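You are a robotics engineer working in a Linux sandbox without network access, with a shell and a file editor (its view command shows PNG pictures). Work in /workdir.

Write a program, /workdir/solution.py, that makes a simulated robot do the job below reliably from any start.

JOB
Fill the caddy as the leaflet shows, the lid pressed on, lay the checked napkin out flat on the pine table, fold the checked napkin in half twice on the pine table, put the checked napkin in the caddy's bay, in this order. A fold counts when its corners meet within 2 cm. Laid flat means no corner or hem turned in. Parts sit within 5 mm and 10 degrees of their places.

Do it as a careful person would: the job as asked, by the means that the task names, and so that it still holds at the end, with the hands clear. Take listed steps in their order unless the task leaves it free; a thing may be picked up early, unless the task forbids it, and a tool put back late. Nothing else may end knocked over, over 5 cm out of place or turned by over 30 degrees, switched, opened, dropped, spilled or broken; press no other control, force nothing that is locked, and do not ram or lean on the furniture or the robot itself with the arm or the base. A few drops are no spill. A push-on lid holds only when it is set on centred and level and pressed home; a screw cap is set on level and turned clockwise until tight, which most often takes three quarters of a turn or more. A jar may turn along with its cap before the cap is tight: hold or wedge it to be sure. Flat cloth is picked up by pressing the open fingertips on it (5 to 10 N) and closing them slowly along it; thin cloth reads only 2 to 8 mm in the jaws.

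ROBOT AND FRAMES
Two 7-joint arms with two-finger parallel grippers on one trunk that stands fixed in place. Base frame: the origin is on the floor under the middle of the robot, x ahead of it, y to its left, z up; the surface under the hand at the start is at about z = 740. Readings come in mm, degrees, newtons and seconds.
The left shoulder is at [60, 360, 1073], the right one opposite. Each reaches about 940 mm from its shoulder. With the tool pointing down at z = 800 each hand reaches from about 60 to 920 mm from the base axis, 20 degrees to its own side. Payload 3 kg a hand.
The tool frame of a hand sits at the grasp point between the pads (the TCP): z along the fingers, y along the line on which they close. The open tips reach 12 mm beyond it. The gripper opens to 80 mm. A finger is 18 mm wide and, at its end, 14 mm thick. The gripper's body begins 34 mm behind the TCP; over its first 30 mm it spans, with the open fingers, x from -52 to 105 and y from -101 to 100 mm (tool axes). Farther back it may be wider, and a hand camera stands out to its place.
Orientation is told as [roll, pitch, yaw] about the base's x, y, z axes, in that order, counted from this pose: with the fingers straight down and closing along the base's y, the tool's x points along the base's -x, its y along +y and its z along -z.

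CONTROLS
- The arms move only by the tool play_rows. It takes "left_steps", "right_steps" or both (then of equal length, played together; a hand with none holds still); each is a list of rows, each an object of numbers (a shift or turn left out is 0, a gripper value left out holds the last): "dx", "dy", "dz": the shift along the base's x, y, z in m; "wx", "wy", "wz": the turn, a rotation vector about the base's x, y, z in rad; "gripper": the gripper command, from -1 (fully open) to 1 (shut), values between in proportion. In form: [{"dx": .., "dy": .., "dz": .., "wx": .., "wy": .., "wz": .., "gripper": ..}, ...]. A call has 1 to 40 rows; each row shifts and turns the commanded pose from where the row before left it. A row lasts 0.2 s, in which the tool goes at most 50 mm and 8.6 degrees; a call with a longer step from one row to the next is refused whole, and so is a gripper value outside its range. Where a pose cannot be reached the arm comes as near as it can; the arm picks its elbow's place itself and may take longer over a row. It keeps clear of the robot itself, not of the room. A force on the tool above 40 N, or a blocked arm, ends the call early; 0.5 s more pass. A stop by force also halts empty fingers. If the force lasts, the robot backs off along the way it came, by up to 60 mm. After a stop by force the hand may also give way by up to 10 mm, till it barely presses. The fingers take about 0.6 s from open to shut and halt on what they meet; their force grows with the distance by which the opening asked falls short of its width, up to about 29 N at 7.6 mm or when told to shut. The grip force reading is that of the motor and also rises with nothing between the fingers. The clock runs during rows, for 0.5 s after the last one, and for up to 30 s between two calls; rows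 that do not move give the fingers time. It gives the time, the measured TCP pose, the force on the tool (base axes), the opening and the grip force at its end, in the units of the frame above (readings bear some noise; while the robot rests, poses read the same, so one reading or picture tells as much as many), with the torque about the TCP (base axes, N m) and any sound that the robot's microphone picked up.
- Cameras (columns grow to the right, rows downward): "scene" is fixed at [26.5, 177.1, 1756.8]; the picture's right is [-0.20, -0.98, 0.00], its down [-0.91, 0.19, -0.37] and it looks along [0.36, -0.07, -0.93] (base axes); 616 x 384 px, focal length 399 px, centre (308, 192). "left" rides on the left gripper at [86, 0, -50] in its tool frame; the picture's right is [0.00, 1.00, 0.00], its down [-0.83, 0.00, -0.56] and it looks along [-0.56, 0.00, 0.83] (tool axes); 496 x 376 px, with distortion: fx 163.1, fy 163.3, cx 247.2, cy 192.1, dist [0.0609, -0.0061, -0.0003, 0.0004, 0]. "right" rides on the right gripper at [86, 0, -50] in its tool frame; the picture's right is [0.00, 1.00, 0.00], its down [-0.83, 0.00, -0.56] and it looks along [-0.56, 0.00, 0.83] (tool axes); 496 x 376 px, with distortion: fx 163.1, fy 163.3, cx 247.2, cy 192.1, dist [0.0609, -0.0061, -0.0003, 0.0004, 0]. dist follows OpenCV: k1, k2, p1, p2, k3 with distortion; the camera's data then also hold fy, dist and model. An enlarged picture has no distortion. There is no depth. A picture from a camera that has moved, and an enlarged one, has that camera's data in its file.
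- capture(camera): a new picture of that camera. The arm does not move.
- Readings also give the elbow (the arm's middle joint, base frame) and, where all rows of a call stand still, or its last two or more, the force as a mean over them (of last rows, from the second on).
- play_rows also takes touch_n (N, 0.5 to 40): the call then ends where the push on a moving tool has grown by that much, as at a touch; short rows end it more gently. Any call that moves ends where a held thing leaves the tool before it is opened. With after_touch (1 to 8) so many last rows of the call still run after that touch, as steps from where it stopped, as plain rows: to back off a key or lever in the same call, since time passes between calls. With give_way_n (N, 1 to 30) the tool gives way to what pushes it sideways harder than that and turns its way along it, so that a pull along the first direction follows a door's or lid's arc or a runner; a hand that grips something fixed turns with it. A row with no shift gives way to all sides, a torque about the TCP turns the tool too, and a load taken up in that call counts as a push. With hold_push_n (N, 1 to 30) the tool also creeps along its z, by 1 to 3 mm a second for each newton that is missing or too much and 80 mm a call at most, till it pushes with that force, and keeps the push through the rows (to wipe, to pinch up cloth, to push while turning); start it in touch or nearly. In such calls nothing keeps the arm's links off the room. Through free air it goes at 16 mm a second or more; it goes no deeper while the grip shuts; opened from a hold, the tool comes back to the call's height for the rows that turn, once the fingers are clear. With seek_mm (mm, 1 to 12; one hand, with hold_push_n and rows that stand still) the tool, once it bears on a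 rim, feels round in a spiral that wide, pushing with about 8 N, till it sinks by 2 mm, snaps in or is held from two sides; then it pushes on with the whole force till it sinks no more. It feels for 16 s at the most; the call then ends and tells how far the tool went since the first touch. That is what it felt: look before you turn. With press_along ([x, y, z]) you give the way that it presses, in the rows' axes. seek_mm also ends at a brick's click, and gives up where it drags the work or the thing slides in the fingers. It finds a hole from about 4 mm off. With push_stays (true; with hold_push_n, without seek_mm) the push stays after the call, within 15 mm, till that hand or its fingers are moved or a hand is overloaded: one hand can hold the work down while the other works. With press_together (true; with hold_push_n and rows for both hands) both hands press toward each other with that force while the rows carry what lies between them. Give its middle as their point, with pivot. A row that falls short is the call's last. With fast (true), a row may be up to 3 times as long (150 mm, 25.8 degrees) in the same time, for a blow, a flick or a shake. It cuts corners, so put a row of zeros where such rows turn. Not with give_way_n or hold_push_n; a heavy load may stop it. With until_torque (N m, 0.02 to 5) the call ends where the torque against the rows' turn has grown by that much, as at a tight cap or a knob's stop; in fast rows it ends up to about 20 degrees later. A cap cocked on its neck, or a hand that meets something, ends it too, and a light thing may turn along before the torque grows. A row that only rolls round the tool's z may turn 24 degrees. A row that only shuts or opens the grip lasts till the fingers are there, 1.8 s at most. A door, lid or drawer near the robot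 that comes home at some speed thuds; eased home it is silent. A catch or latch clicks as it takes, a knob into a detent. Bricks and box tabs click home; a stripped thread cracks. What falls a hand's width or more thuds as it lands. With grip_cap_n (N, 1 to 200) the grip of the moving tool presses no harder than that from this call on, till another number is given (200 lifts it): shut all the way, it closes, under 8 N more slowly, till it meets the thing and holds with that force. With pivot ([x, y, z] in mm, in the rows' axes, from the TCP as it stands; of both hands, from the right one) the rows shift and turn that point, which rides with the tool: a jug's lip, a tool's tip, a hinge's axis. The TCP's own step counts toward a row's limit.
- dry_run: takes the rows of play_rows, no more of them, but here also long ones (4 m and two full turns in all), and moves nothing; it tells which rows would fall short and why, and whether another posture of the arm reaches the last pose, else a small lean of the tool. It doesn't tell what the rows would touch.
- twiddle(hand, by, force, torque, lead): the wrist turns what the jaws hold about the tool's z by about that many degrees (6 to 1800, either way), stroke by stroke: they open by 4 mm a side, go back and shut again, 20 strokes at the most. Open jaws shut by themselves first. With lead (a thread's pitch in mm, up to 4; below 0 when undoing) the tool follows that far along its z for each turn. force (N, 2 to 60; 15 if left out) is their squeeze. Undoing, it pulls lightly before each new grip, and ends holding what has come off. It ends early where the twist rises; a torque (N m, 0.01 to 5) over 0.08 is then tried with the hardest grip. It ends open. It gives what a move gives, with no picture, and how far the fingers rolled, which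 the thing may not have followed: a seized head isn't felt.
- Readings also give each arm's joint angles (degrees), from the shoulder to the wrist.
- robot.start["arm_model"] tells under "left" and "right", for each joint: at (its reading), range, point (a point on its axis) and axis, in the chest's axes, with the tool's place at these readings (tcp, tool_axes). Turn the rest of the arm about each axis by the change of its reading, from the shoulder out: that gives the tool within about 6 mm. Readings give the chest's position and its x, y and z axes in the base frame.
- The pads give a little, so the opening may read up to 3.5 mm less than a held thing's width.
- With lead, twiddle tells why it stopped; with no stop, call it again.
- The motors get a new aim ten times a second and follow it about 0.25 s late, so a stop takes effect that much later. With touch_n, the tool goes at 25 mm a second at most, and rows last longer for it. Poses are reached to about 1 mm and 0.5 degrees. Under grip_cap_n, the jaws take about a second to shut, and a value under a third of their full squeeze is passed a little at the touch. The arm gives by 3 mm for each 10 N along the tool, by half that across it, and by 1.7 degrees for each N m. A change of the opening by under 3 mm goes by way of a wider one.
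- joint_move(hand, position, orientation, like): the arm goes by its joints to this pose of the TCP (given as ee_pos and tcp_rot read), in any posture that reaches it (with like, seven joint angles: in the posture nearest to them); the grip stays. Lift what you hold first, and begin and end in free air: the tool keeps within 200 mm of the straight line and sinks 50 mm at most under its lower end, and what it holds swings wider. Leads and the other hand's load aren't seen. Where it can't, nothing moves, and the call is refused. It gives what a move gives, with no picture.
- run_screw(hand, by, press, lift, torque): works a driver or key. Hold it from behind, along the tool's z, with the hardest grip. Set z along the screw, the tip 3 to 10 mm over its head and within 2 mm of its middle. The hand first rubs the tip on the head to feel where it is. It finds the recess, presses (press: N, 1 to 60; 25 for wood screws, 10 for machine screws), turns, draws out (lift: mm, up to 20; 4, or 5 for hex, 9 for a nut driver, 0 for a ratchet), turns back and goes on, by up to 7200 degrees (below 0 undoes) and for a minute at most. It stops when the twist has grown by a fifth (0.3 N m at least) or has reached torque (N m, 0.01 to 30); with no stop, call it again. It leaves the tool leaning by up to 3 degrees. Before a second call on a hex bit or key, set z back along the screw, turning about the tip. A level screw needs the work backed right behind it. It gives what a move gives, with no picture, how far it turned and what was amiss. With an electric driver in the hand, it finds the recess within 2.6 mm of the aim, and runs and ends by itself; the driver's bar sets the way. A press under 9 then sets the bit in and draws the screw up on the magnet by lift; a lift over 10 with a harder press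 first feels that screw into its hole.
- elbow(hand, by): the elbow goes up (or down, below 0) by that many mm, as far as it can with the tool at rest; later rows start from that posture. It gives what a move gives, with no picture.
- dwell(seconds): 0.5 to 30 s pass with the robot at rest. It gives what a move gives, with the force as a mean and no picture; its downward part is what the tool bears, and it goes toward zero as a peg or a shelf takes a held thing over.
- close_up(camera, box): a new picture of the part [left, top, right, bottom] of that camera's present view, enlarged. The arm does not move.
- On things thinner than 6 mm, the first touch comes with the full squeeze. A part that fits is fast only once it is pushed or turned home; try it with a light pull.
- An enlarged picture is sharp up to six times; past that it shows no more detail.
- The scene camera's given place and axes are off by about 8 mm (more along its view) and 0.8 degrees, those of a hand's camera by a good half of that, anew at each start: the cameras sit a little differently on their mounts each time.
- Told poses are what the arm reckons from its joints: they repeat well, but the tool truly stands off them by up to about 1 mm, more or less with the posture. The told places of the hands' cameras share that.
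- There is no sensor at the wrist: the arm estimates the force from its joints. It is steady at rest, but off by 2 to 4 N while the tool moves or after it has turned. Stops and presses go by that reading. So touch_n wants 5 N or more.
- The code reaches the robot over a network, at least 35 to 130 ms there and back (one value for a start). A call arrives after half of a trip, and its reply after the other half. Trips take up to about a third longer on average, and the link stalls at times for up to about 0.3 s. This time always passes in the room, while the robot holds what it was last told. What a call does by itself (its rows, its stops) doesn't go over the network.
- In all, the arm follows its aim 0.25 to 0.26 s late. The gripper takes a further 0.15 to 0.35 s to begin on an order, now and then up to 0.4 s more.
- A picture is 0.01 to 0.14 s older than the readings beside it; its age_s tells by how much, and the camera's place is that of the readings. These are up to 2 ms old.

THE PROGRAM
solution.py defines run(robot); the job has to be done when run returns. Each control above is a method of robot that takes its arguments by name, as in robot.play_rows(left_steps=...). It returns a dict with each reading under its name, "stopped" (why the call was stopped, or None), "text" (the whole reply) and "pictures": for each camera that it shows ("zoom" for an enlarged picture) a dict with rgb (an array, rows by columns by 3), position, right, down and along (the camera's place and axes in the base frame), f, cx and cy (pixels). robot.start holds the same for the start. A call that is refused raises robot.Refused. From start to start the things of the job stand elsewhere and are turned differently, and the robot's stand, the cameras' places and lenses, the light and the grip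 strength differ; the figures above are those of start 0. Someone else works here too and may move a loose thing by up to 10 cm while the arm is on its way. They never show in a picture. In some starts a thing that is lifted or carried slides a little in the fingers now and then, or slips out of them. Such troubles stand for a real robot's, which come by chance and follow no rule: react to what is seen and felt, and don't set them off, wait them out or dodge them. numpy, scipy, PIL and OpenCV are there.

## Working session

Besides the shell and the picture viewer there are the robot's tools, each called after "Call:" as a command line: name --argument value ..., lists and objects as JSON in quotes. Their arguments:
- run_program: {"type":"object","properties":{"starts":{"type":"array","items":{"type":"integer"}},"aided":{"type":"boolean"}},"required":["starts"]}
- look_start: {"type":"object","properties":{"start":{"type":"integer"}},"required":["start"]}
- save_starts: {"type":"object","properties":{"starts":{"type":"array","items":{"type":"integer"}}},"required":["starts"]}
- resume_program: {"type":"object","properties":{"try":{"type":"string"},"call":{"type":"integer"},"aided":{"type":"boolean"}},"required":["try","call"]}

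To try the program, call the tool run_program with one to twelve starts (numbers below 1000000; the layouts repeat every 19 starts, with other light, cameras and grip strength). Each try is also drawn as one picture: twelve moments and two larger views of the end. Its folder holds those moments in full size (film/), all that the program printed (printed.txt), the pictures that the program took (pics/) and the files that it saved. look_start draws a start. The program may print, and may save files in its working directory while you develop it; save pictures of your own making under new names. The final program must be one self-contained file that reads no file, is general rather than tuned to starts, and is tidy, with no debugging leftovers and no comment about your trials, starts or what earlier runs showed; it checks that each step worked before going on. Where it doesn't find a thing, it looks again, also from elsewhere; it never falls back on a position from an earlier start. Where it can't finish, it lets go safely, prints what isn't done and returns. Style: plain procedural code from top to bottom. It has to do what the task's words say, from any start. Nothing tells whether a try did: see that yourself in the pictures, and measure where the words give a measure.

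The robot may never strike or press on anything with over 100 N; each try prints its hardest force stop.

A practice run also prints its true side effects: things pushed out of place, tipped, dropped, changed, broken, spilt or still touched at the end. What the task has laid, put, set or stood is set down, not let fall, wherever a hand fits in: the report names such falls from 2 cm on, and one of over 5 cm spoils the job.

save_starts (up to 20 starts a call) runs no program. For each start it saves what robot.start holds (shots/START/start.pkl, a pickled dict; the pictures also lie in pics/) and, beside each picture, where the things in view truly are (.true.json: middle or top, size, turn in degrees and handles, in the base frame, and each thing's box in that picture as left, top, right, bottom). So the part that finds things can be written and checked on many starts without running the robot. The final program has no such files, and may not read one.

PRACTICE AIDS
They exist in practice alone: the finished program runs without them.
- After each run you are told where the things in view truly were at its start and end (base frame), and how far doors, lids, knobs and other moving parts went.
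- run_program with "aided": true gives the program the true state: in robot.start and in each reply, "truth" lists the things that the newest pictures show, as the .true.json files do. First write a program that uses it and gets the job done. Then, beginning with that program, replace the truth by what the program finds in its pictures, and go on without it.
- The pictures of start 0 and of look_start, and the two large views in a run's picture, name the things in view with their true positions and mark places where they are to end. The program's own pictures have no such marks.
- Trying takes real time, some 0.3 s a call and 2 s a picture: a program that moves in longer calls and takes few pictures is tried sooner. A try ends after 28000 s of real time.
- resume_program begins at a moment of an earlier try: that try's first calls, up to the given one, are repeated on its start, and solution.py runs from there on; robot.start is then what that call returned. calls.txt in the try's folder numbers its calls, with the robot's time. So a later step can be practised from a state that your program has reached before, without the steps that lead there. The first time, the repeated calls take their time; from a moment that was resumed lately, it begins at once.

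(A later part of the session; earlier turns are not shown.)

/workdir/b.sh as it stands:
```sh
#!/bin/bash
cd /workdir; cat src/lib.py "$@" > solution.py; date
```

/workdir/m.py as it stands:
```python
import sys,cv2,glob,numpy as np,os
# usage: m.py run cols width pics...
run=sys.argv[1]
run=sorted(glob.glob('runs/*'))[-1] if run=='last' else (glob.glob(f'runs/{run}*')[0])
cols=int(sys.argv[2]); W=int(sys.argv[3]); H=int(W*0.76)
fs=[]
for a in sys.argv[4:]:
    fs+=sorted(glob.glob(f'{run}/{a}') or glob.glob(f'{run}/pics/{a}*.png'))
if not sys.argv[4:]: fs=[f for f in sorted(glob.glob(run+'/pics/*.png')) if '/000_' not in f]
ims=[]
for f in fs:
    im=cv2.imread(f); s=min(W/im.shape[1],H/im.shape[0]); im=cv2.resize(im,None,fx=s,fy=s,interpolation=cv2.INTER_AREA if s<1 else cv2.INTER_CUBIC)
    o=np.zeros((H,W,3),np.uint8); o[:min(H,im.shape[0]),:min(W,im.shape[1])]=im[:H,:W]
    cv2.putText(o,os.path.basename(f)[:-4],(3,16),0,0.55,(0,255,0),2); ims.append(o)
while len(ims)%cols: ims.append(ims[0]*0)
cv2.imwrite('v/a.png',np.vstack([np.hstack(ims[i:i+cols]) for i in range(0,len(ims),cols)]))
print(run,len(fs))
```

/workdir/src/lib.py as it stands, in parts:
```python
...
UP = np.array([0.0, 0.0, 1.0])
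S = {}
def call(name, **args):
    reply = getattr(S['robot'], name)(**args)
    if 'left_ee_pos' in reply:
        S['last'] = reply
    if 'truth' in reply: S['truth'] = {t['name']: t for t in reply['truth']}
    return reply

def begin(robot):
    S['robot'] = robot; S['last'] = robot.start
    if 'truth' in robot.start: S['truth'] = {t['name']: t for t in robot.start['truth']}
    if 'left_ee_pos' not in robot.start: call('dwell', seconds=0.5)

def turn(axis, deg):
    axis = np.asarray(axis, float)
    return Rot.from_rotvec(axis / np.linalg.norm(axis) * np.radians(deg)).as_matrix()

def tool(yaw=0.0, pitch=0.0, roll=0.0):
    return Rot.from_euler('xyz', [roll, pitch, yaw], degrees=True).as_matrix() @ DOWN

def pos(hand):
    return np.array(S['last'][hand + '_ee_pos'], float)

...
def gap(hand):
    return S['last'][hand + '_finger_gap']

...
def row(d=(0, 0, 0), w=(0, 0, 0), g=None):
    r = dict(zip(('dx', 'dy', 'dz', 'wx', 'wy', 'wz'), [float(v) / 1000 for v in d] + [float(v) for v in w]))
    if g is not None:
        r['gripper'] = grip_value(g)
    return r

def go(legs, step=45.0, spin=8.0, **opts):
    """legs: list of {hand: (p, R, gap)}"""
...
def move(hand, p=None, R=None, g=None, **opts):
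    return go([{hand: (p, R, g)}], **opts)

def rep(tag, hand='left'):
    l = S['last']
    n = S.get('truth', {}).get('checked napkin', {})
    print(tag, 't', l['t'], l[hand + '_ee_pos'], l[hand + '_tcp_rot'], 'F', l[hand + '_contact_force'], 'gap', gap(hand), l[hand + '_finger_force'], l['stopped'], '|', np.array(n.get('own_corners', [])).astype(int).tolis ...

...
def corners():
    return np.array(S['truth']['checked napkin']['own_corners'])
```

View /workdir/v/a.png

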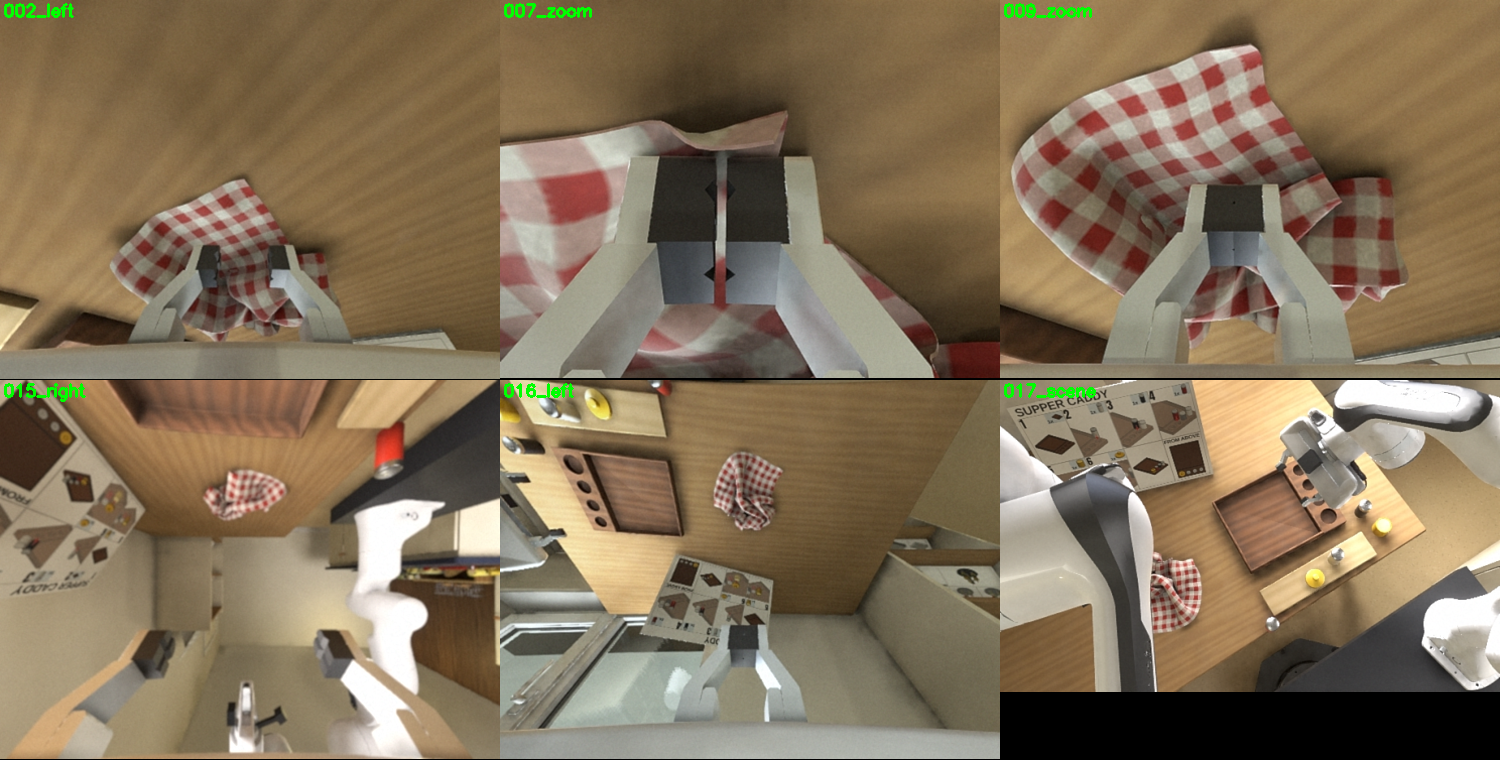

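```bash
cd /workdir; cat > src/e2.py <<'E'
def pinch(hand, p, R, g0, push=7, n=6):
    go([{hand: ([p[0], p[1], 790], R, g0)}, {hand: ([p[0], p[1], 758], R)}]); 
    t=time.time()
    r = call('play_rows', **{hand + '_steps': [row()] * 4 + [row(g=g) for g in np.linspace(g0, 0, n + 1)[1:]] + [row()] * 2}, hold_push_n=push); rep('shut', hand); print('real', time.time()-t)
    call('close_up', camera=hand, box=[150, 170, 350, 320])
    move(hand, pos(hand) + [0, 0, 50], step=20); rep('lift', hand)
    call('close_up', camera=hand, box=[120, 150, 380, 346])
    return gap(hand) > 0.5

def run(robot):
    begin(robot)
    for g0, inn, dyaw in ((50, 36, 0), (50, 25, 90), (70,45,0)):
        C = corners(); mid = np.array(S['truth']['checked napkin']['centre'])
        c = C[3]
        u = mid - c; u[2] = 0; u /= np.linalg.norm(u)
        p = c + u * inn
        yaw = np.degrees(np.arctan2(u[1], u[0])) + dyaw
        R = tool(yaw)
        print('variant', g0, inn, dyaw)
        if pinch('left', p, R, g0):
            move('left', [mid[0] - 30, mid[1], 1000], step=30); rep('lift')
            move('left', [mid[0] - 30, mid[1], 1280], tool(0), step=30); rep('lift')
            move('right', [mid[0] - 30, mid[1] - 380, 1000], tool(90, -56)); rep('look', 'right')
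            call('capture', camera='right'); rep('hang')
            call('capture', camera='left')
            call('capture', camera='scene')
            break
E
./b.sh src/e2.py
```

```text
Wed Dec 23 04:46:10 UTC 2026
```

Call:
run_program --starts '[6,4,7]' --aided true

```text
start 6: the program ran to its end; ended at 16 s after 11 calls; force stops 0; side effects: napkin is still touched; picture: runs/004_start6/film.png
truly, at the start (base frame, mm): supper caddy middle [548.0, -150.0, 755.0], turned -93.0 degrees; chili shaker middle [305.0, 29.0, 772.0], turned -173.0 degrees; salt shaker middle [362.0, -202.0, 784.0], turned -150.0 degrees; pepper shaker middle [432.0, -343.0, 772.0], turned 155.0 degrees; butter pot middle [365.0, -359.0, 761.0], turned -88.0 degrees; butter pot lid middle [345.0, -131.0, 765.0], turned -79.0 degrees; checked napkin middle [552.0, 226.0, 757.0], its own corners [[584.0, 255.0, 741.0], [640.0, 205.0, 759.0], [558.0, 131.0, 741.0], [460.0, 323.0, 744.0]], 32% lying open; pine table top [695.0, 150.0, 740.0], turned 90.0 degrees; caddy's bay top [549.0, -114.0, 746.0], turned 87.0 degrees; shaker board middle [353.0, -150.0, 746.0], turned -92.0 degrees; caddy leaflet middle [899.0, 111.0, 873.0], turned -108.0 degrees
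truly, at the end (base frame, mm): supper caddy middle [548.0, -150.0, 755.0], turned -93.0 degrees; chili shaker middle [305.0, 29.0, 772.0], turned -173.0 degrees; salt shaker middle [362.0, -202.0, 784.0], turned -150.0 degrees; pepper shaker middle [432.0, -343.0, 772.0], turned 155.0 degrees; butter pot middle [365.0, -359.0, 761.0], turned -88.0 degrees; butter pot lid middle [345.0, -131.0, 765.0], turned -79.0 degrees; checked napkin middle [523.0, 227.0, 1058.0], its own corners [[550.0, 255.0, 994.0], [486.0, 268.0, 854.0], [505.0, 187.0, 971.0], [498.0, 235.0, 1282.0]], 11% lying open; pine table top [695.0, 150.0, 740.0], turned 90.0 degrees; caddy's bay top [549.0, -114.0, 746.0], turned 87.0 degrees; shaker board middle [353.0, -150.0, 746.0], turned -92.0 degrees
variant 50 36 0
shut t 6.9 [485.5, 296.9, 753.7] [0.1, -0.2, -46.5] F [-4.1, 0.1, 19.8] gap 1.8 41.2 None | [[584, 255, 741], [640, 205, 760], [562, 122, 741], [477, 321, 757]] 0.31 794.0
real 21.328796863555908
lift t 8.2 [484.5, 297.0, 801.2] [0.0, -0.1, -46.5] F [1.6, 0.5, 0.2] gap 1.8 41.0 None | [[584, 255, 741], [640, 205, 760], [552, 113, 741], [474, 322, 804]] 0.32 804.0
lift t 10.4 [522.1, 224.9, 1000.5] [0.1, -0.1, -46.6] F [0.7, 1.1, 0.0] gap 1.8 41.0 None | [[584, 258, 741], [642, 183, 764], [412, 117, 741], [511, 250, 1003]] 0.23 1003.0
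lift t 13.0 [522.7, 226.9, 1278.7] [-0.1, 0.1, 0.1] F [-0.5, 1.0, -0.5] gap 1.8 41.2 None | [[544, 253, 995], [490, 258, 852], [504, 169, 973], [498, 235, 1282]] 0.11 1282.0
look t 16.2 [521.6, -154.5, 1000.6] [-0.2, -56.0, 89.9] F [-0.2, 2.2, 3.0] gap 79.9 0.1 None | [[550, 257, 994], [484, 270, 854], [503, 189, 971], [498, 235, 1282]] 0.11 1282.0
hang t 16.2 [522.4, 226.6, 1278.9] [-0.1, 0.0, 0.0] F [-0.9, 0.3, 0.2] gap 1.8 40.8 None | [[550, 256, 994], [485, 269, 854], [503, 189, 971], [498, 235, 1282]] 0.11 1282.0

start 4: the program ran to its end; ended at 17 s after 11 calls; force stops 0; side effects: napkin is still touched; picture: runs/004_start4/film.png
truly, at the start (base frame, mm): supper caddy middle [544.0, -106.0, 755.0], turned -87.0 degrees; chili shaker middle [367.0, 45.0, 784.0], turned -90.0 degrees; salt shaker middle [376.0, -69.0, 784.0], turned 171.0 degrees; pepper shaker middle [312.0, 57.0, 772.0], turned -54.0 degrees; butter pot middle [427.0, 111.0, 761.0], turned -26.0 degrees; butter pot lid middle [351.0, -190.0, 765.0], turned -166.0 degrees; checked napkin middle [549.0, 302.0, 755.0], its own corners [[588.0, 322.0, 741.0], [623.0, 239.0, 742.0], [554.0, 177.0, 742.0], [468.0, 418.0, 741.0]], 36% lying open; pine table top [695.0, 200.0, 740.0], turned 90.0 degrees; caddy's bay top [542.0, -70.0, 746.0], turned 93.0 degrees; shaker board middle [367.0, -87.0, 746.0], turned -90.0 degrees
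truly, at the end (base frame, mm): supper caddy middle [544.0, -106.0, 755.0], turned -87.0 degrees; chili shaker middle [367.0, 45.0, 784.0], turned -90.0 degrees; salt shaker middle [376.0, -69.0, 784.0], turned 171.0 degrees; pepper shaker middle [312.0, 57.0, 772.0], turned -54.0 degrees; butter pot middle [427.0, 111.0, 761.0], turned -26.0 degrees; butter pot lid middle [351.0, -190.0, 765.0], turned -166.0 degrees; checked napkin middle [538.0, 302.0, 1073.0], its own corners [[529.0, 308.0, 1017.0], [586.0, 303.0, 871.0], [503.0, 329.0, 969.0], [491.0, 314.0, 1274.0]], 15% lying open; pine table top [695.0, 200.0, 740.0], turned 90.0 degrees; caddy's bay top [542.0, -70.0, 746.0], turned 93.0 degrees; shaker board middle [367.0, -87.0, 746.0], turned -90.0 degrees
variant 50 36 0
shut t 7.2 [488.7, 387.8, 753.4] [-0.1, 0.1, -55.2] F [0.4, -2.5, 1.3] gap 2.2 21.3 None | [[588, 322, 741], [623, 239, 742], [535, 167, 741], [483, 417, 749]] 0.34 793.0
real 23.44819164276123
lift t 8.5 [488.3, 388.6, 801.2] [0.0, 0.0, -55.2] F [0.0, -1.4, -0.1] gap 2.2 21.0 None | [[588, 322, 741], [623, 239, 742], [514, 161, 742], [482, 419, 796]] 0.35 800.0
lift t 10.7 [518.6, 302.2, 999.4] [0.1, 0.1, -55.2] F [-0.1, -2.6, -0.9] gap 2.2 21.2 None | [[549, 320, 743], [626, 239, 741], [422, 221, 741], [513, 332, 995]] 0.18 999.0
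lift t 13.3 [518.3, 302.5, 1280.5] [0.0, -0.3, 0.1] F [-0.9, -0.8, -0.6] gap 1.8 20.6 None | [[528, 305, 1018], [582, 312, 871], [497, 317, 969], [491, 314, 1274]] 0.14 1280.0
look t 16.4 [518.2, -78.1, 999.8] [0.0, -56.2, 90.0] F [0.4, 3.4, -0.5] gap 79.9 0.1 None | [[529, 308, 1017], [586, 301, 871], [504, 330, 969], [491, 314, 1274]] 0.14 1279.0
hang t 16.4 [518.3, 302.5, 1280.2] [0.0, -0.2, -0.1] F [0.0, 0.1, -0.6] gap 1.8 21.3 None | [[529, 308, 1017], [586, 302, 871], [504, 329, 969], [491, 314, 1274]] 0.14 1279.0

start 7: the program ran to its end; ended at 15 s after 11 calls; force stops 0; side effects: napkin is still touched; picture: runs/004_start7/film.png
truly, at the start (base frame, mm): supper caddy middle [545.0, -41.0, 755.0], turned -90.0 degrees; chili shaker middle [378.0, 22.0, 784.0], turned -17.0 degrees; salt shaker middle [401.0, -70.0, 784.0], turned -13.0 degrees; pepper shaker middle [398.0, 147.0, 772.0], turned 16.0 degrees; butter pot middle [346.0, -175.0, 773.0], turned 81.0 degrees; butter pot lid middle [430.0, -245.0, 753.0], turned -72.0 degrees; checked napkin middle [533.0, 320.0, 757.0], its own corners [[563.0, 352.0, 741.0], [618.0, 285.0, 741.0], [550.0, 188.0, 741.0], [442.0, 408.0, 741.0]], 32% lying open; pine table top [695.0, 250.0, 740.0], turned 90.0 degrees; caddy's bay top [545.0, -5.0, 746.0], turned 90.0 degrees; shaker board middle [370.0, -35.0, 746.0], turned -90.0 degrees; caddy leaflet middle [893.0, 189.0, 873.0], turned -76.0 degrees
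truly, at the end (base frame, mm): supper caddy middle [545.0, -41.0, 755.0], turned -90.0 degrees; chili shaker middle [378.0, 22.0, 784.0], turned -17.0 degrees; salt shaker middle [401.0, -70.0, 784.0], turned -13.0 degrees; pepper shaker middle [398.0, 147.0, 772.0], turned 16.0 degrees; butter pot middle [346.0, -175.0, 773.0], turned 81.0 degrees; butter pot lid middle [430.0, -245.0, 753.0], turned -72.0 degrees; checked napkin middle [504.0, 322.0, 1058.0], its own corners [[537.0, 357.0, 992.0], [466.0, 353.0, 853.0], [487.0, 280.0, 971.0], [477.0, 320.0, 1286.0]], 11% lying open; pine table top [695.0, 250.0, 740.0], turned 90.0 degrees; caddy's bay top [545.0, -5.0, 746.0], turned 90.0 degrees; shaker board middle [370.0, -35.0, 746.0], turned -90.0 degrees
variant 50 36 0
shut t 5.7 [468.2, 382.6, 753.6] [-0.1, -0.2, -43.8] F [-2.1, -0.2, 5.5] gap 1.9 22.9 None | [[563, 352, 741], [618, 285, 741], [539, 182, 741], [450, 399, 757]] 0.31 795.0
real 17.016491174697876
lift t 6.9 [467.4, 382.4, 801.2] [-0.2, -0.1, -43.9] F [-0.7, -0.9, 0.3] gap 1.9 23.2 None | [[563, 352, 741], [618, 285, 741], [530, 179, 741], [449, 399, 804]] 0.33 804.0
lift t 9.1 [503.6, 319.9, 1000.4] [-0.1, -0.1, -43.9] F [-1.8, 0.0, 1.2] gap 1.9 22.8 None | [[562, 352, 741], [616, 288, 741], [421, 186, 744], [485, 337, 1004]] 0.18 1004.0
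lift t 11.8 [502.1, 320.0, 1279.8] [0.0, 0.2, -0.3] F [0.1, -0.7, 0.2] gap 1.9 23.2 None | [[531, 360, 992], [459, 348, 854], [481, 285, 971], [476, 320, 1287]] 0.11 1287.0
look t 15.0 [503.2, -58.8, 1000.8] [-0.6, -56.3, 90.6] F [-3.5, 1.0, 1.3] gap 80.0 0.1 None | [[536, 356, 992], [464, 353, 853], [488, 279, 970], [476, 320, 1286]] 0.11 1286.0
hang t 15.0 [502.1, 320.0, 1279.6] [0.0, 0.1, -0.3] F [-0.4, 0.5, 1.2] gap 1.9 22.8 None | [[536, 357, 992], [465, 353, 853], [488, 280, 970], [476, 320, 1286]] 0.11 1286.0
```

```bash
cd /workdir; for d in $(ls -d runs/* | tail -3); do echo $d; cat $d/printed.txt; done; ls -l --time-style=full-iso runs
```

```text
runs/004_start4
variant 50 36 0
shut t 7.2 [488.7, 387.8, 753.4] [-0.1, 0.1, -55.2] F [0.4, -2.5, 1.3] gap 2.2 21.3 None | [[588, 322, 741], [623, 239, 742], [535, 167, 741], [483, 417, 749]] 0.34 793.0
real 23.44819164276123
lift t 8.5 [488.3, 388.6, 801.2] [0.0, 0.0, -55.2] F [0.0, -1.4, -0.1] gap 2.2 21.0 None | [[588, 322, 741], [623, 239, 742], [514, 161, 742], [482, 419, 796]] 0.35 800.0
lift t 10.7 [518.6, 302.2, 999.4] [0.1, 0.1, -55.2] F [-0.1, -2.6, -0.9] gap 2.2 21.2 None | [[549, 320, 743], [626, 239, 741], [422, 221, 741], [513, 332, 995]] 0.18 999.0
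lift t 13.3 [518.3, 302.5, 1280.5] [0.0, -0.3, 0.1] F [-0.9, -0.8, -0.6] gap 1.8 20.6 None | [[528, 305, 1018], [582, 312, 871], [497, 317, 969], [491, 314, 1274]] 0.14 1280.0
look t 16.4 [518.2, -78.1, 999.8] [0.0, -56.2, 90.0] F [0.4, 3.4, -0.5] gap 79.9 0.1 None | [[529, 308, 1017], [586, 301, 871], [504, 330, 969], [491, 314, 1274]] 0.14 1279.0
hang t 16.4 [518.3, 302.5, 1280.2] [0.0, -0.2, -0.1] F [0.0, 0.1, -0.6] gap 1.8 21.3 None | [[529, 308, 1017], [586, 302, 871], [504, 329, 969], [491, 314, 1274]] 0.14 1279.0
runs/004_start6
variant 50 36 0
shut t 6.9 [485.5, 296.9, 753.7] [0.1, -0.2, -46.5] F [-4.1, 0.1, 19.8] gap 1.8 41.2 None | [[584, 255, 741], [640, 205, 760], [562, 122, 741], [477, 321, 757]] 0.31 794.0
real 21.328796863555908
lift t 8.2 [484.5, 297.0, 801.2] [0.0, -0.1, -46.5] F [1.6, 0.5, 0.2] gap 1.8 41.0 None | [[584, 255, 741], [640, 205, 760], [552, 113, 741], [474, 322, 804]] 0.32 804.0
lift t 10.4 [522.1, 224.9, 1000.5] [0.1, -0.1, -46.6] F [0.7, 1.1, 0.0] gap 1.8 41.0 None | [[584, 258, 741], [642, 183, 764], [412, 117, 741], [511, 250, 1003]] 0.23 1003.0
lift t 13.0 [522.7, 226.9, 1278.7] [-0.1, 0.1, 0.1] F [-0.5, 1.0, -0.5] gap 1.8 41.2 None | [[544, 253, 995], [490, 258, 852], [504, 169, 973], [498, 235, 1282]] 0.11 1282.0
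look t 16.2 [521.6, -154.5, 1000.6] [-0.2, -56.0, 89.9] F [-0.2, 2.2, 3.0] gap 79.9 0.1 None | [[550, 257, 994], [484, 270, 854], [503, 189, 971], [498, 235, 1282]] 0.11 1282.0
hang t 16.2 [522.4, 226.6, 1278.9] [-0.1, 0.0, 0.0] F [-0.9, 0.3, 0.2] gap 1.8 40.8 None | [[550, 256, 994], [485, 269, 854], [503, 189, 971], [498, 235, 1282]] 0.11 1282.0
runs/004_start7
variant 50 36 0
shut t 5.7 [468.2, 382.6, 753.6] [-0.1, -0.2, -43.8] F [-2.1, -0.2, 5.5] gap 1.9 22.9 None | [[563, 352, 741], [618, 285, 741], [539, 182, 741], [450, 399, 757]] 0.31 795.0
real 17.016491174697876
lift t 6.9 [467.4, 382.4, 801.2] [-0.2, -0.1, -43.9] F [-0.7, -0.9, 0.3] gap 1.9 23.2 None | [[563, 352, 741], [618, 285, 741], [530, 179, 741], [449, 399, 804]] 0.33 804.0
lift t 9.1 [503.6, 319.9, 1000.4] [-0.1, -0.1, -43.9] F [-1.8, 0.0, 1.2] gap 1.9 22.8 None | [[562, 352, 741], [616, 288, 741], [421, 186, 744], [485, 337, 1004]] 0.18 1004.0
lift t 11.8 [502.1, 320.0, 1279.8] [0.0, 0.2, -0.3] F [0.1, -0.7, 0.2] gap 1.9 23.2 None | [[531, 360, 992], [459, 348, 854], [481, 285, 971], [476, 320, 1287]] 0.11 1287.0
look t 15.0 [503.2, -58.8, 1000.8] [-0.6, -56.3, 90.6] F [-3.5, 1.0, 1.3] gap 80.0 0.1 None | [[536, 356, 992], [464, 353, 853], [488, 279, 970], [476, 320, 1286]] 0.11 1286.0
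hang t 15.0 [502.1, 320.0, 1279.6] [0.0, 0.1, -0.3] F [-0.4, 0.5, 1.2] gap 1.9 22.8 None | [[536, 357, 992], [465, 353, 853], [488, 280, 970], [476, 320, 1286]] 0.11 1286.0
total 20
drwxr-xr-x 4 agent agent 4096 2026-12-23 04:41:30.089513432 +0000 002_start6
drwxr-xr-x 4 agent agent 4096 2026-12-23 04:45:28.425523485 +0000 003_start6
drwxr-xr-x 4 agent agent 4096 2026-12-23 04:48:34.209531321 +0000 004_start4
drwxr-xr-x 4 agent agent 4096 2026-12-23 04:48:30.097531147 +0000 004_start6
drwxr-xr-x 4 agent agent 4096 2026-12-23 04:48:26.553530998 +0000 004_start7
```

```bash
cd /workdir; ls runs/004_start6/pics; python3 m.py 004_start6 3 530 '00[1-9]' '01*'; cp v/a.png v/b.png;  python3 m.py 004_start4 3 530 '00[1-9]' '01*'
```

```text
000_left.json
000_left.png
000_right.json
000_right.png
000_scene.json
000_scene.png
004_zoom.json
004_zoom.png
006_zoom.json
006_zoom.png
011_right.json
011_right.png
012_left.json
012_left.png
013_scene.json
013_scene.png
runs/004_start6 5
runs/004_start4 5
```

View /workdir/v/b.png

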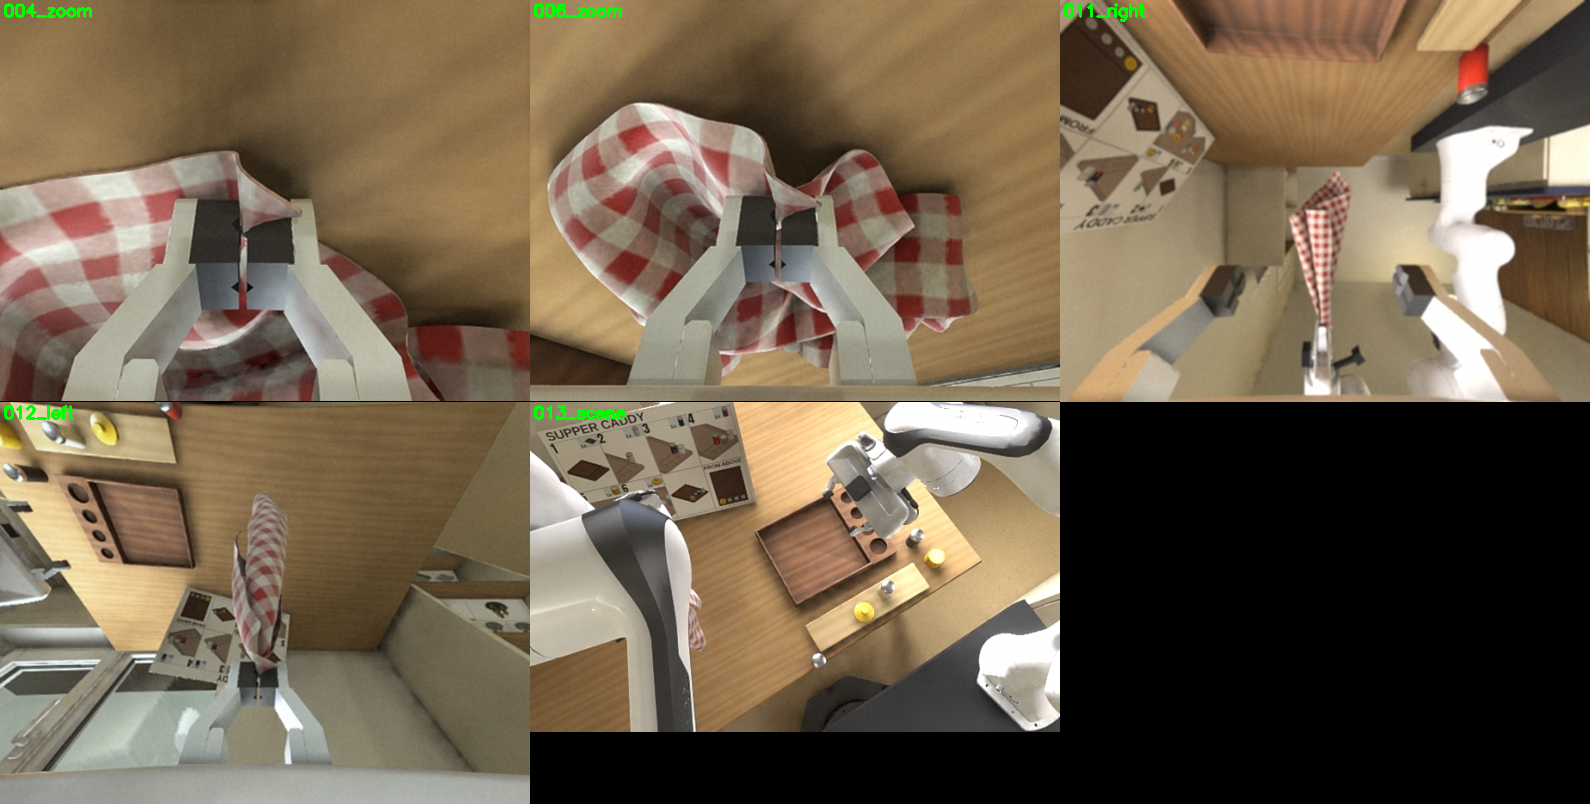

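View /workdir/runs/004_start4/film.png

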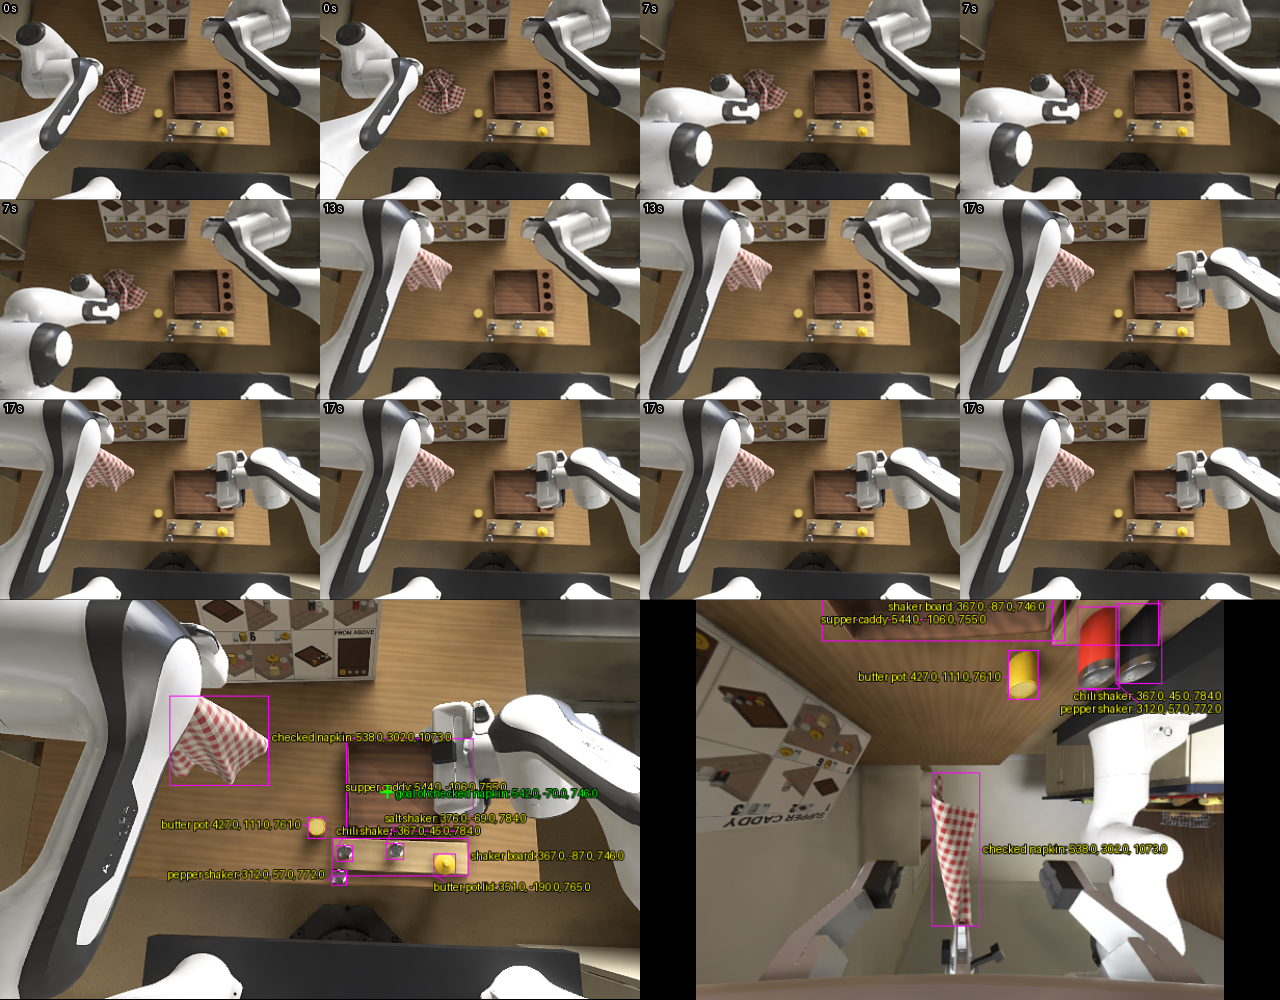

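```bash
cd /workdir; cat > kin.py <<'E'
import pickle,numpy as np
from scipy.spatial.transform import Rotation as Rot
from scipy.optimize import least_squares
d=pickle.load(open('shots/0/start.pkl','rb'))
AM=d['arm_model']; CH=np.array(d['chest position'])
DOWN=np.diag([-1.,1,-1])
def tool(yaw=0,pitch=0,roll=0): return Rot.from_euler('xyz',[roll,pitch,yaw],degrees=True).as_matrix()@DOWN
def fk(h,q,pts=False):
    m=AM[h]; R=np.eye(3); t=np.zeros(3); P=[]
    Rs=Rot.from_rotvec(np.array(m['axis'])*np.radians(np.array(q)-m['at'])[:,None]).as_matrix()
    for i in range(7):
        p=np.array(m['point'][i]); P.append(R@p+t+CH)
        t=R@(p-Rs[i]@p)+t; R=R@Rs[i]
    out=(R@np.array(m['tcp'])+t+CH, R@np.array(m['tool_axes']).T)
    return out+(np.array(P),) if pts else out
def ik(h,p,R,q0=None,w=0.002):
    m=AM[h]; lo,hi=np.array(m['range']).T
    q0=np.array(m['at']) if q0 is None else np.clip(q0,lo+1e-3,hi-1e-3)
    def f(q):
        a,B=fk(h,q); return np.r_[a-p,Rot.from_matrix(B@R.T).as_rotvec()*200,(q-q0)*w]
    s=least_squares(f,q0,bounds=(lo,hi),max_nfev=100)
    return s.x,np.linalg.norm(s.fun[:6])
if __name__=='__main__':
    np.set_printoptions(precision=0,suppress=True)
    for r in (220,240,260,280,300,320):
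      for z in (765,790,860):
        for pitch in (0,15):
            q,e=ik('right',np.array([60+r,-360,z]),tool(0,pitch))
            best=min((ik('right',np.array([60+r,-360,z]),tool(0,pitch),q+np.array([a,0,-a,0,a,0,0])) for a in (-50,50)),key=lambda x:x[1])
            print(r,z,pitch,q,round(e,1),best[0],round(best[1],1))
    for r in (760,780,800,820,840,860,880,900):
        print(r,[round(ik('right',np.array([60+r,-360,755]),tool(0,-pitch))[1],1) for pitch in (0,10,20,30,45)])
E
python3 kin.py
```

```text
220 765 0 [ -31.   15.    8.  166. -113.    2.   90.] 0.0 [ -74.   21.   46.  169. -106.   15.   76.] 0.0
220 765 15 [ 32.   9. -23. 174.  26.  14. -17.] 0.0 [ 77.  21. -56. 170.  62.  26. -42.] 0.0
220 790 0 [-69.   8.  43. 174. -90.   5.  64.] 1.2 [-70.   8.  45. 174. -90.   6.  64.] 1.2
220 790 15 [ 96.  13. -81. 174.  43.  25. -28.] 0.0 [ 96.  13. -81. 174.  43.  25. -28.] 0.0
220 860 0 [ 56. -99. -93. 174. -89. 102.  50.] 25.9 [ 56. -99. -93. 174. -89. 102.  50.] 25.9
220 860 15 [ 52. -45. -72. 174. -54.  59.  37.] 0.0 [ 52. -45. -72. 174. -54.  59.  37.] 0.0
240 765 0 [ 27.  18. -41. 174. -57. -14.  44.] 0.0 [ -30.   15.    8.  165. -102.    2.   80.] 0.0
240 765 15 [  5.   9.  -4. 172.   4.  14.  -2.] 0.0 [-47.  12.  35. 170. -35.  18.  24.] 0.0
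240 790 0 [-41.   6.  20. 174. -73.   2.  52.] 0.0 [-91.  16.  66. 172. -86.  15.  60.] 0.0
240 790 15 [ 14.   1. -14. 173.   1.  20.  -1.] 0.0 [-40.   2.  39. 173.  -4.  21.   3.] 0.0
240 860 0 [ 56. -92. -92. 174. -90.  94.  50.] 12.4 [ 56. -92. -92. 174. -90.  94.  50.] 12.4
240 860 15 [ 28. -22. -35. 174. -20.  41.  14.] 0.0 [ 43. -27. -54. 173. -34.  45.  23.] 0.0
260 765 0 [ 12.  14. -23. 174. -38.  -9.  28.] 0.0 [-42.  16.  20. 165. -92.   6.  70.] 0.0
260 765 15 [  5.  10.  -4. 168.   4.  16.  -3.] 0.0 [-46.  14.  36. 167. -34.  20.  23.] 0.0
260 790 0 [-25.   5.   9. 174. -54.   1.  38.] 0.0 [-78.  13.  56. 170. -78.  11.  55.] 0.0
260 790 15 [ 13.   3. -12. 170.   2.  22.  -2.] 0.0 [ 73.  10. -64. 169.  27.  25. -19.] 0.0
260 860 0 [ 55. -62. -84. 174. -81.  63.  48.] 0.0 [ 55. -63. -84. 174. -81.  63.  48.] 0.0
260 860 15 [ 16. -16. -18. 171.  -8.  39.   6.] 0.0 [-13. -16.  16. 171.   7.  39.  -5.] 0.0
280 765 0 [  4.  13. -10. 172. -23.  -6.  16.] 0.0 [-47.  18.  26. 163. -85.   8.  64.] 0.0
280 765 15 [  5.  12.  -4. 165.   4.  18.  -3.] 0.0 [-46.  16.  36. 163. -33.  22.  23.] 0.0
280 790 0 [-11.   5.   3. 174. -26.   1.  18.] 0.0 [-61.  11.  43. 169. -66.   8.  47.] 0.0
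280 790 15 [ 12.   5. -11. 166.   3.  23.  -2.] 0.0 [ 69.  13. -60. 165.  30.  27. -21.] 0.0
280 860 0 [ 44. -27. -61. 174. -51.  30.  33.] 0.0 [ 44. -27. -61. 174. -51.  30.  33.] 0.0
280 860 15 [ 16. -12. -18. 168.  -6.  39.   5.] 0.0 [-18. -12.  20. 168.   7.  39.  -5.] 0.0
300 765 0 [ -1.  14.  -5. 169. -21.  -4.  15.] 0.0 [-47.  19.  28. 161. -79.   9.  59.] 0.0
300 765 15 [  5.  13.  -4. 162.   3.  20.  -2.] 0.0 [-46.  18.  37. 160. -33.  24.  23.] 0.0
300 790 0 [ -4.   6.   2. 172.  -6.   2.   4.] 0.0 [-49.  10.  35. 167. -54.   7.  39.] 0.0
300 790 15 [ 11.   7. -10. 163.   3.  25.  -2.] 0.0 [ 65.  15. -57. 161.  32.  29. -22.] 0.0
300 860 0 [ 15. -14. -19. 174. -14.  20.   9.] 0.0 [ 31. -17. -41. 173. -29.  23.  19.] 0.0
300 860 15 [ 16.  -9. -18. 164.  -5.  40.   3.] 0.0 [-22.  -9.  24. 164.   6.  40.  -4.] 0.0
320 765 0 [ -3.  15.  -1. 166. -18.  -1.  13.] 0.0 [-46.  20.  30. 159. -73.  10.  54.] 0.0
320 765 15 [  5.  15.  -4. 158.   3.  22.  -2.] 0.0 [-46.  20.  37. 157. -33.  26.  23.] 0.0
320 790 0 [ -2.   8.   1. 168.  -3.   4.   2.] 0.0 [-47.  12.  34. 165. -50.   9.  36.] 0.0
320 790 15 [ 10.   9.  -9. 159.   4.  27.  -3.] 0.0 [ 63.  18. -54. 158.  33.  31. -24.] 0.0
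320 860 0 [ 16. -11. -19. 170. -10.  20.   7.] 0.0 [ -9. -11.  11. 170.   6.  20.  -4.] 0.0
320 860 15 [ 16.  -6. -17. 161.  -3.  40.   2.] 0.0 [-27.  -6.  28. 160.   5.  40.  -3.] 0.0
760 [np.float64(0.0), np.float64(0.0), np.float64(0.0), np.float64(0.0), np.float64(0.0)]
780 [np.float64(0.0), np.float64(0.0), np.float64(0.0), np.float64(0.0), np.float64(0.0)]
800 [np.float64(1.1), np.float64(0.0), np.float64(0.0), np.float64(0.0), np.float64(0.0)]
820 [np.float64(15.5), np.float64(0.0), np.float64(0.0), np.float64(0.0), np.float64(0.0)]
840 [np.float64(30.2), np.float64(7.7), np.float64(0.0), np.float64(0.0), np.float64(0.0)]
860 [np.float64(45.1), np.float64(23.2), np.float64(3.3), np.float64(0.0), np.float64(0.0)]
880 [np.float64(60.2), np.float64(39.0), np.float64(20.0), np.float64(4.3), np.float64(0.0)]
900 [np.float64(75.7), np.float64(55.2), np.float64(37.0), np.float64(22.2), np.float64(10.8)]
```

```bash
cd /workdir; cat >> src/lib.py <<'E'

def unit(v):
    v = np.asarray(v, float); return v / np.linalg.norm(v)

def heading(v):
    return float(np.degrees(np.arctan2(v[1], v[0])))

def wrap(a, period=360.0):
    return (a + period / 2) % period - period / 2

def xyz(p, z):
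    return np.array([p[0], p[1], z], float)

def pinch(grips, g0=50, push=7, n=6):
    """grips {hand:(p,R)}"""
    go([{h: (xyz(p, 810), R, g0) for h, (p, R) in grips.items()}, {h: (xyz(p, 758), R) for h, (p, R) in grips.items()}])
    rows = [row()] * 4 + [row(g=g) for g in np.linspace(g0, 0, n + 1)[1:]] + [row()] * 2
    for h in grips:
        call('play_rows', **{h + '_steps': rows}, hold_push_n=push); rep('shut', h)
    return all(gap(h) > 0.5 for h in grips)

def overview(hand, P, height=330, yaw=0, g=80):
    R = tool(yaw, 25)
    cam = xyz(P, 740 + height) + turn(UP, yaw) @ np.array([10, 0, 0])
    move(hand, cam - R @ np.array([86, 0, -50]), R, g)
    return call('close_up', camera=hand, box=[98, 20, 398, 247])['pictures']['zoom']
E
cat > src/e3.py <<'E'
def run(robot):
    begin(robot)
    C = corners(); mid = np.array(S['truth']['checked napkin']['centre'])
    T = np.array(S['truth']['pine table']['top'])
    overview('left', mid, 250)
    u3 = unit((mid - C[3])[:2]); u2 = unit((mid - C[2])[:2])
    print(heading(u3), heading(u2))
    move('right', xyz(C[2][:2] + u2 * 36, 900) + [0, -100, 0], tool(heading(u2) - 90 + 0))
    ok = pinch({'left': (C[3][:2] + u3 * 36, tool(heading(u3))), 'right': (C[2][:2] + u2 * 36, tool(wrap(heading(u2) - 30, 180) + 30))})
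    if not ok: return
    cx, cy = T[0] - 390 + 200, T[1] + 60
    go([{h: (pos(h) + [0, 0, 100],) for h in ('left', 'right')}], step=30); rep('up'); rep('up', 'right')
    go([{'left': ([cx + 100, cy + 125, 1100], tool(-45)), 'right': ([cx + 100, cy - 125, 1100], tool(45))}], step=30); rep('up'); rep('up', 'right')
    call('capture', camera='left'); call('capture', camera='scene')
    for k in range(3):
        go([{'left': (pos('left') + [0, 7, 0],), 'right': (pos('right') - [0, 7, 0],)}]); rep('stretch'); rep('stretch', 'right')
        if np.linalg.norm(corners()[2] - corners()[3]) > 330: break
    call('capture', camera='left')
    w = (pos('left')[1] - pos('right')[1]) / 2
    def both(x, z): return {'left': ([x, cy + w, z],), 'right': ([x, cy - w, z],)}
    go([both(cx + 190, 1070), both(cx + 50, 930), both(cx - 80, 800), both(cx - 135, 760)], step=25); rep('laid'); rep('laid', 'right')
    go([{h: (None, None, 40) for h in ('left', 'right')}])
    go([{h: (pos(h) + [0, 0, 100],) for h in ('left', 'right')}], step=30); rep('rel')
    move('right', [450, -150, 1000], tool(0))
    overview('left', [cx, cy], 330); rep('end')
E
./b.sh src/e3.py
```

```text
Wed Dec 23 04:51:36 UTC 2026
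```

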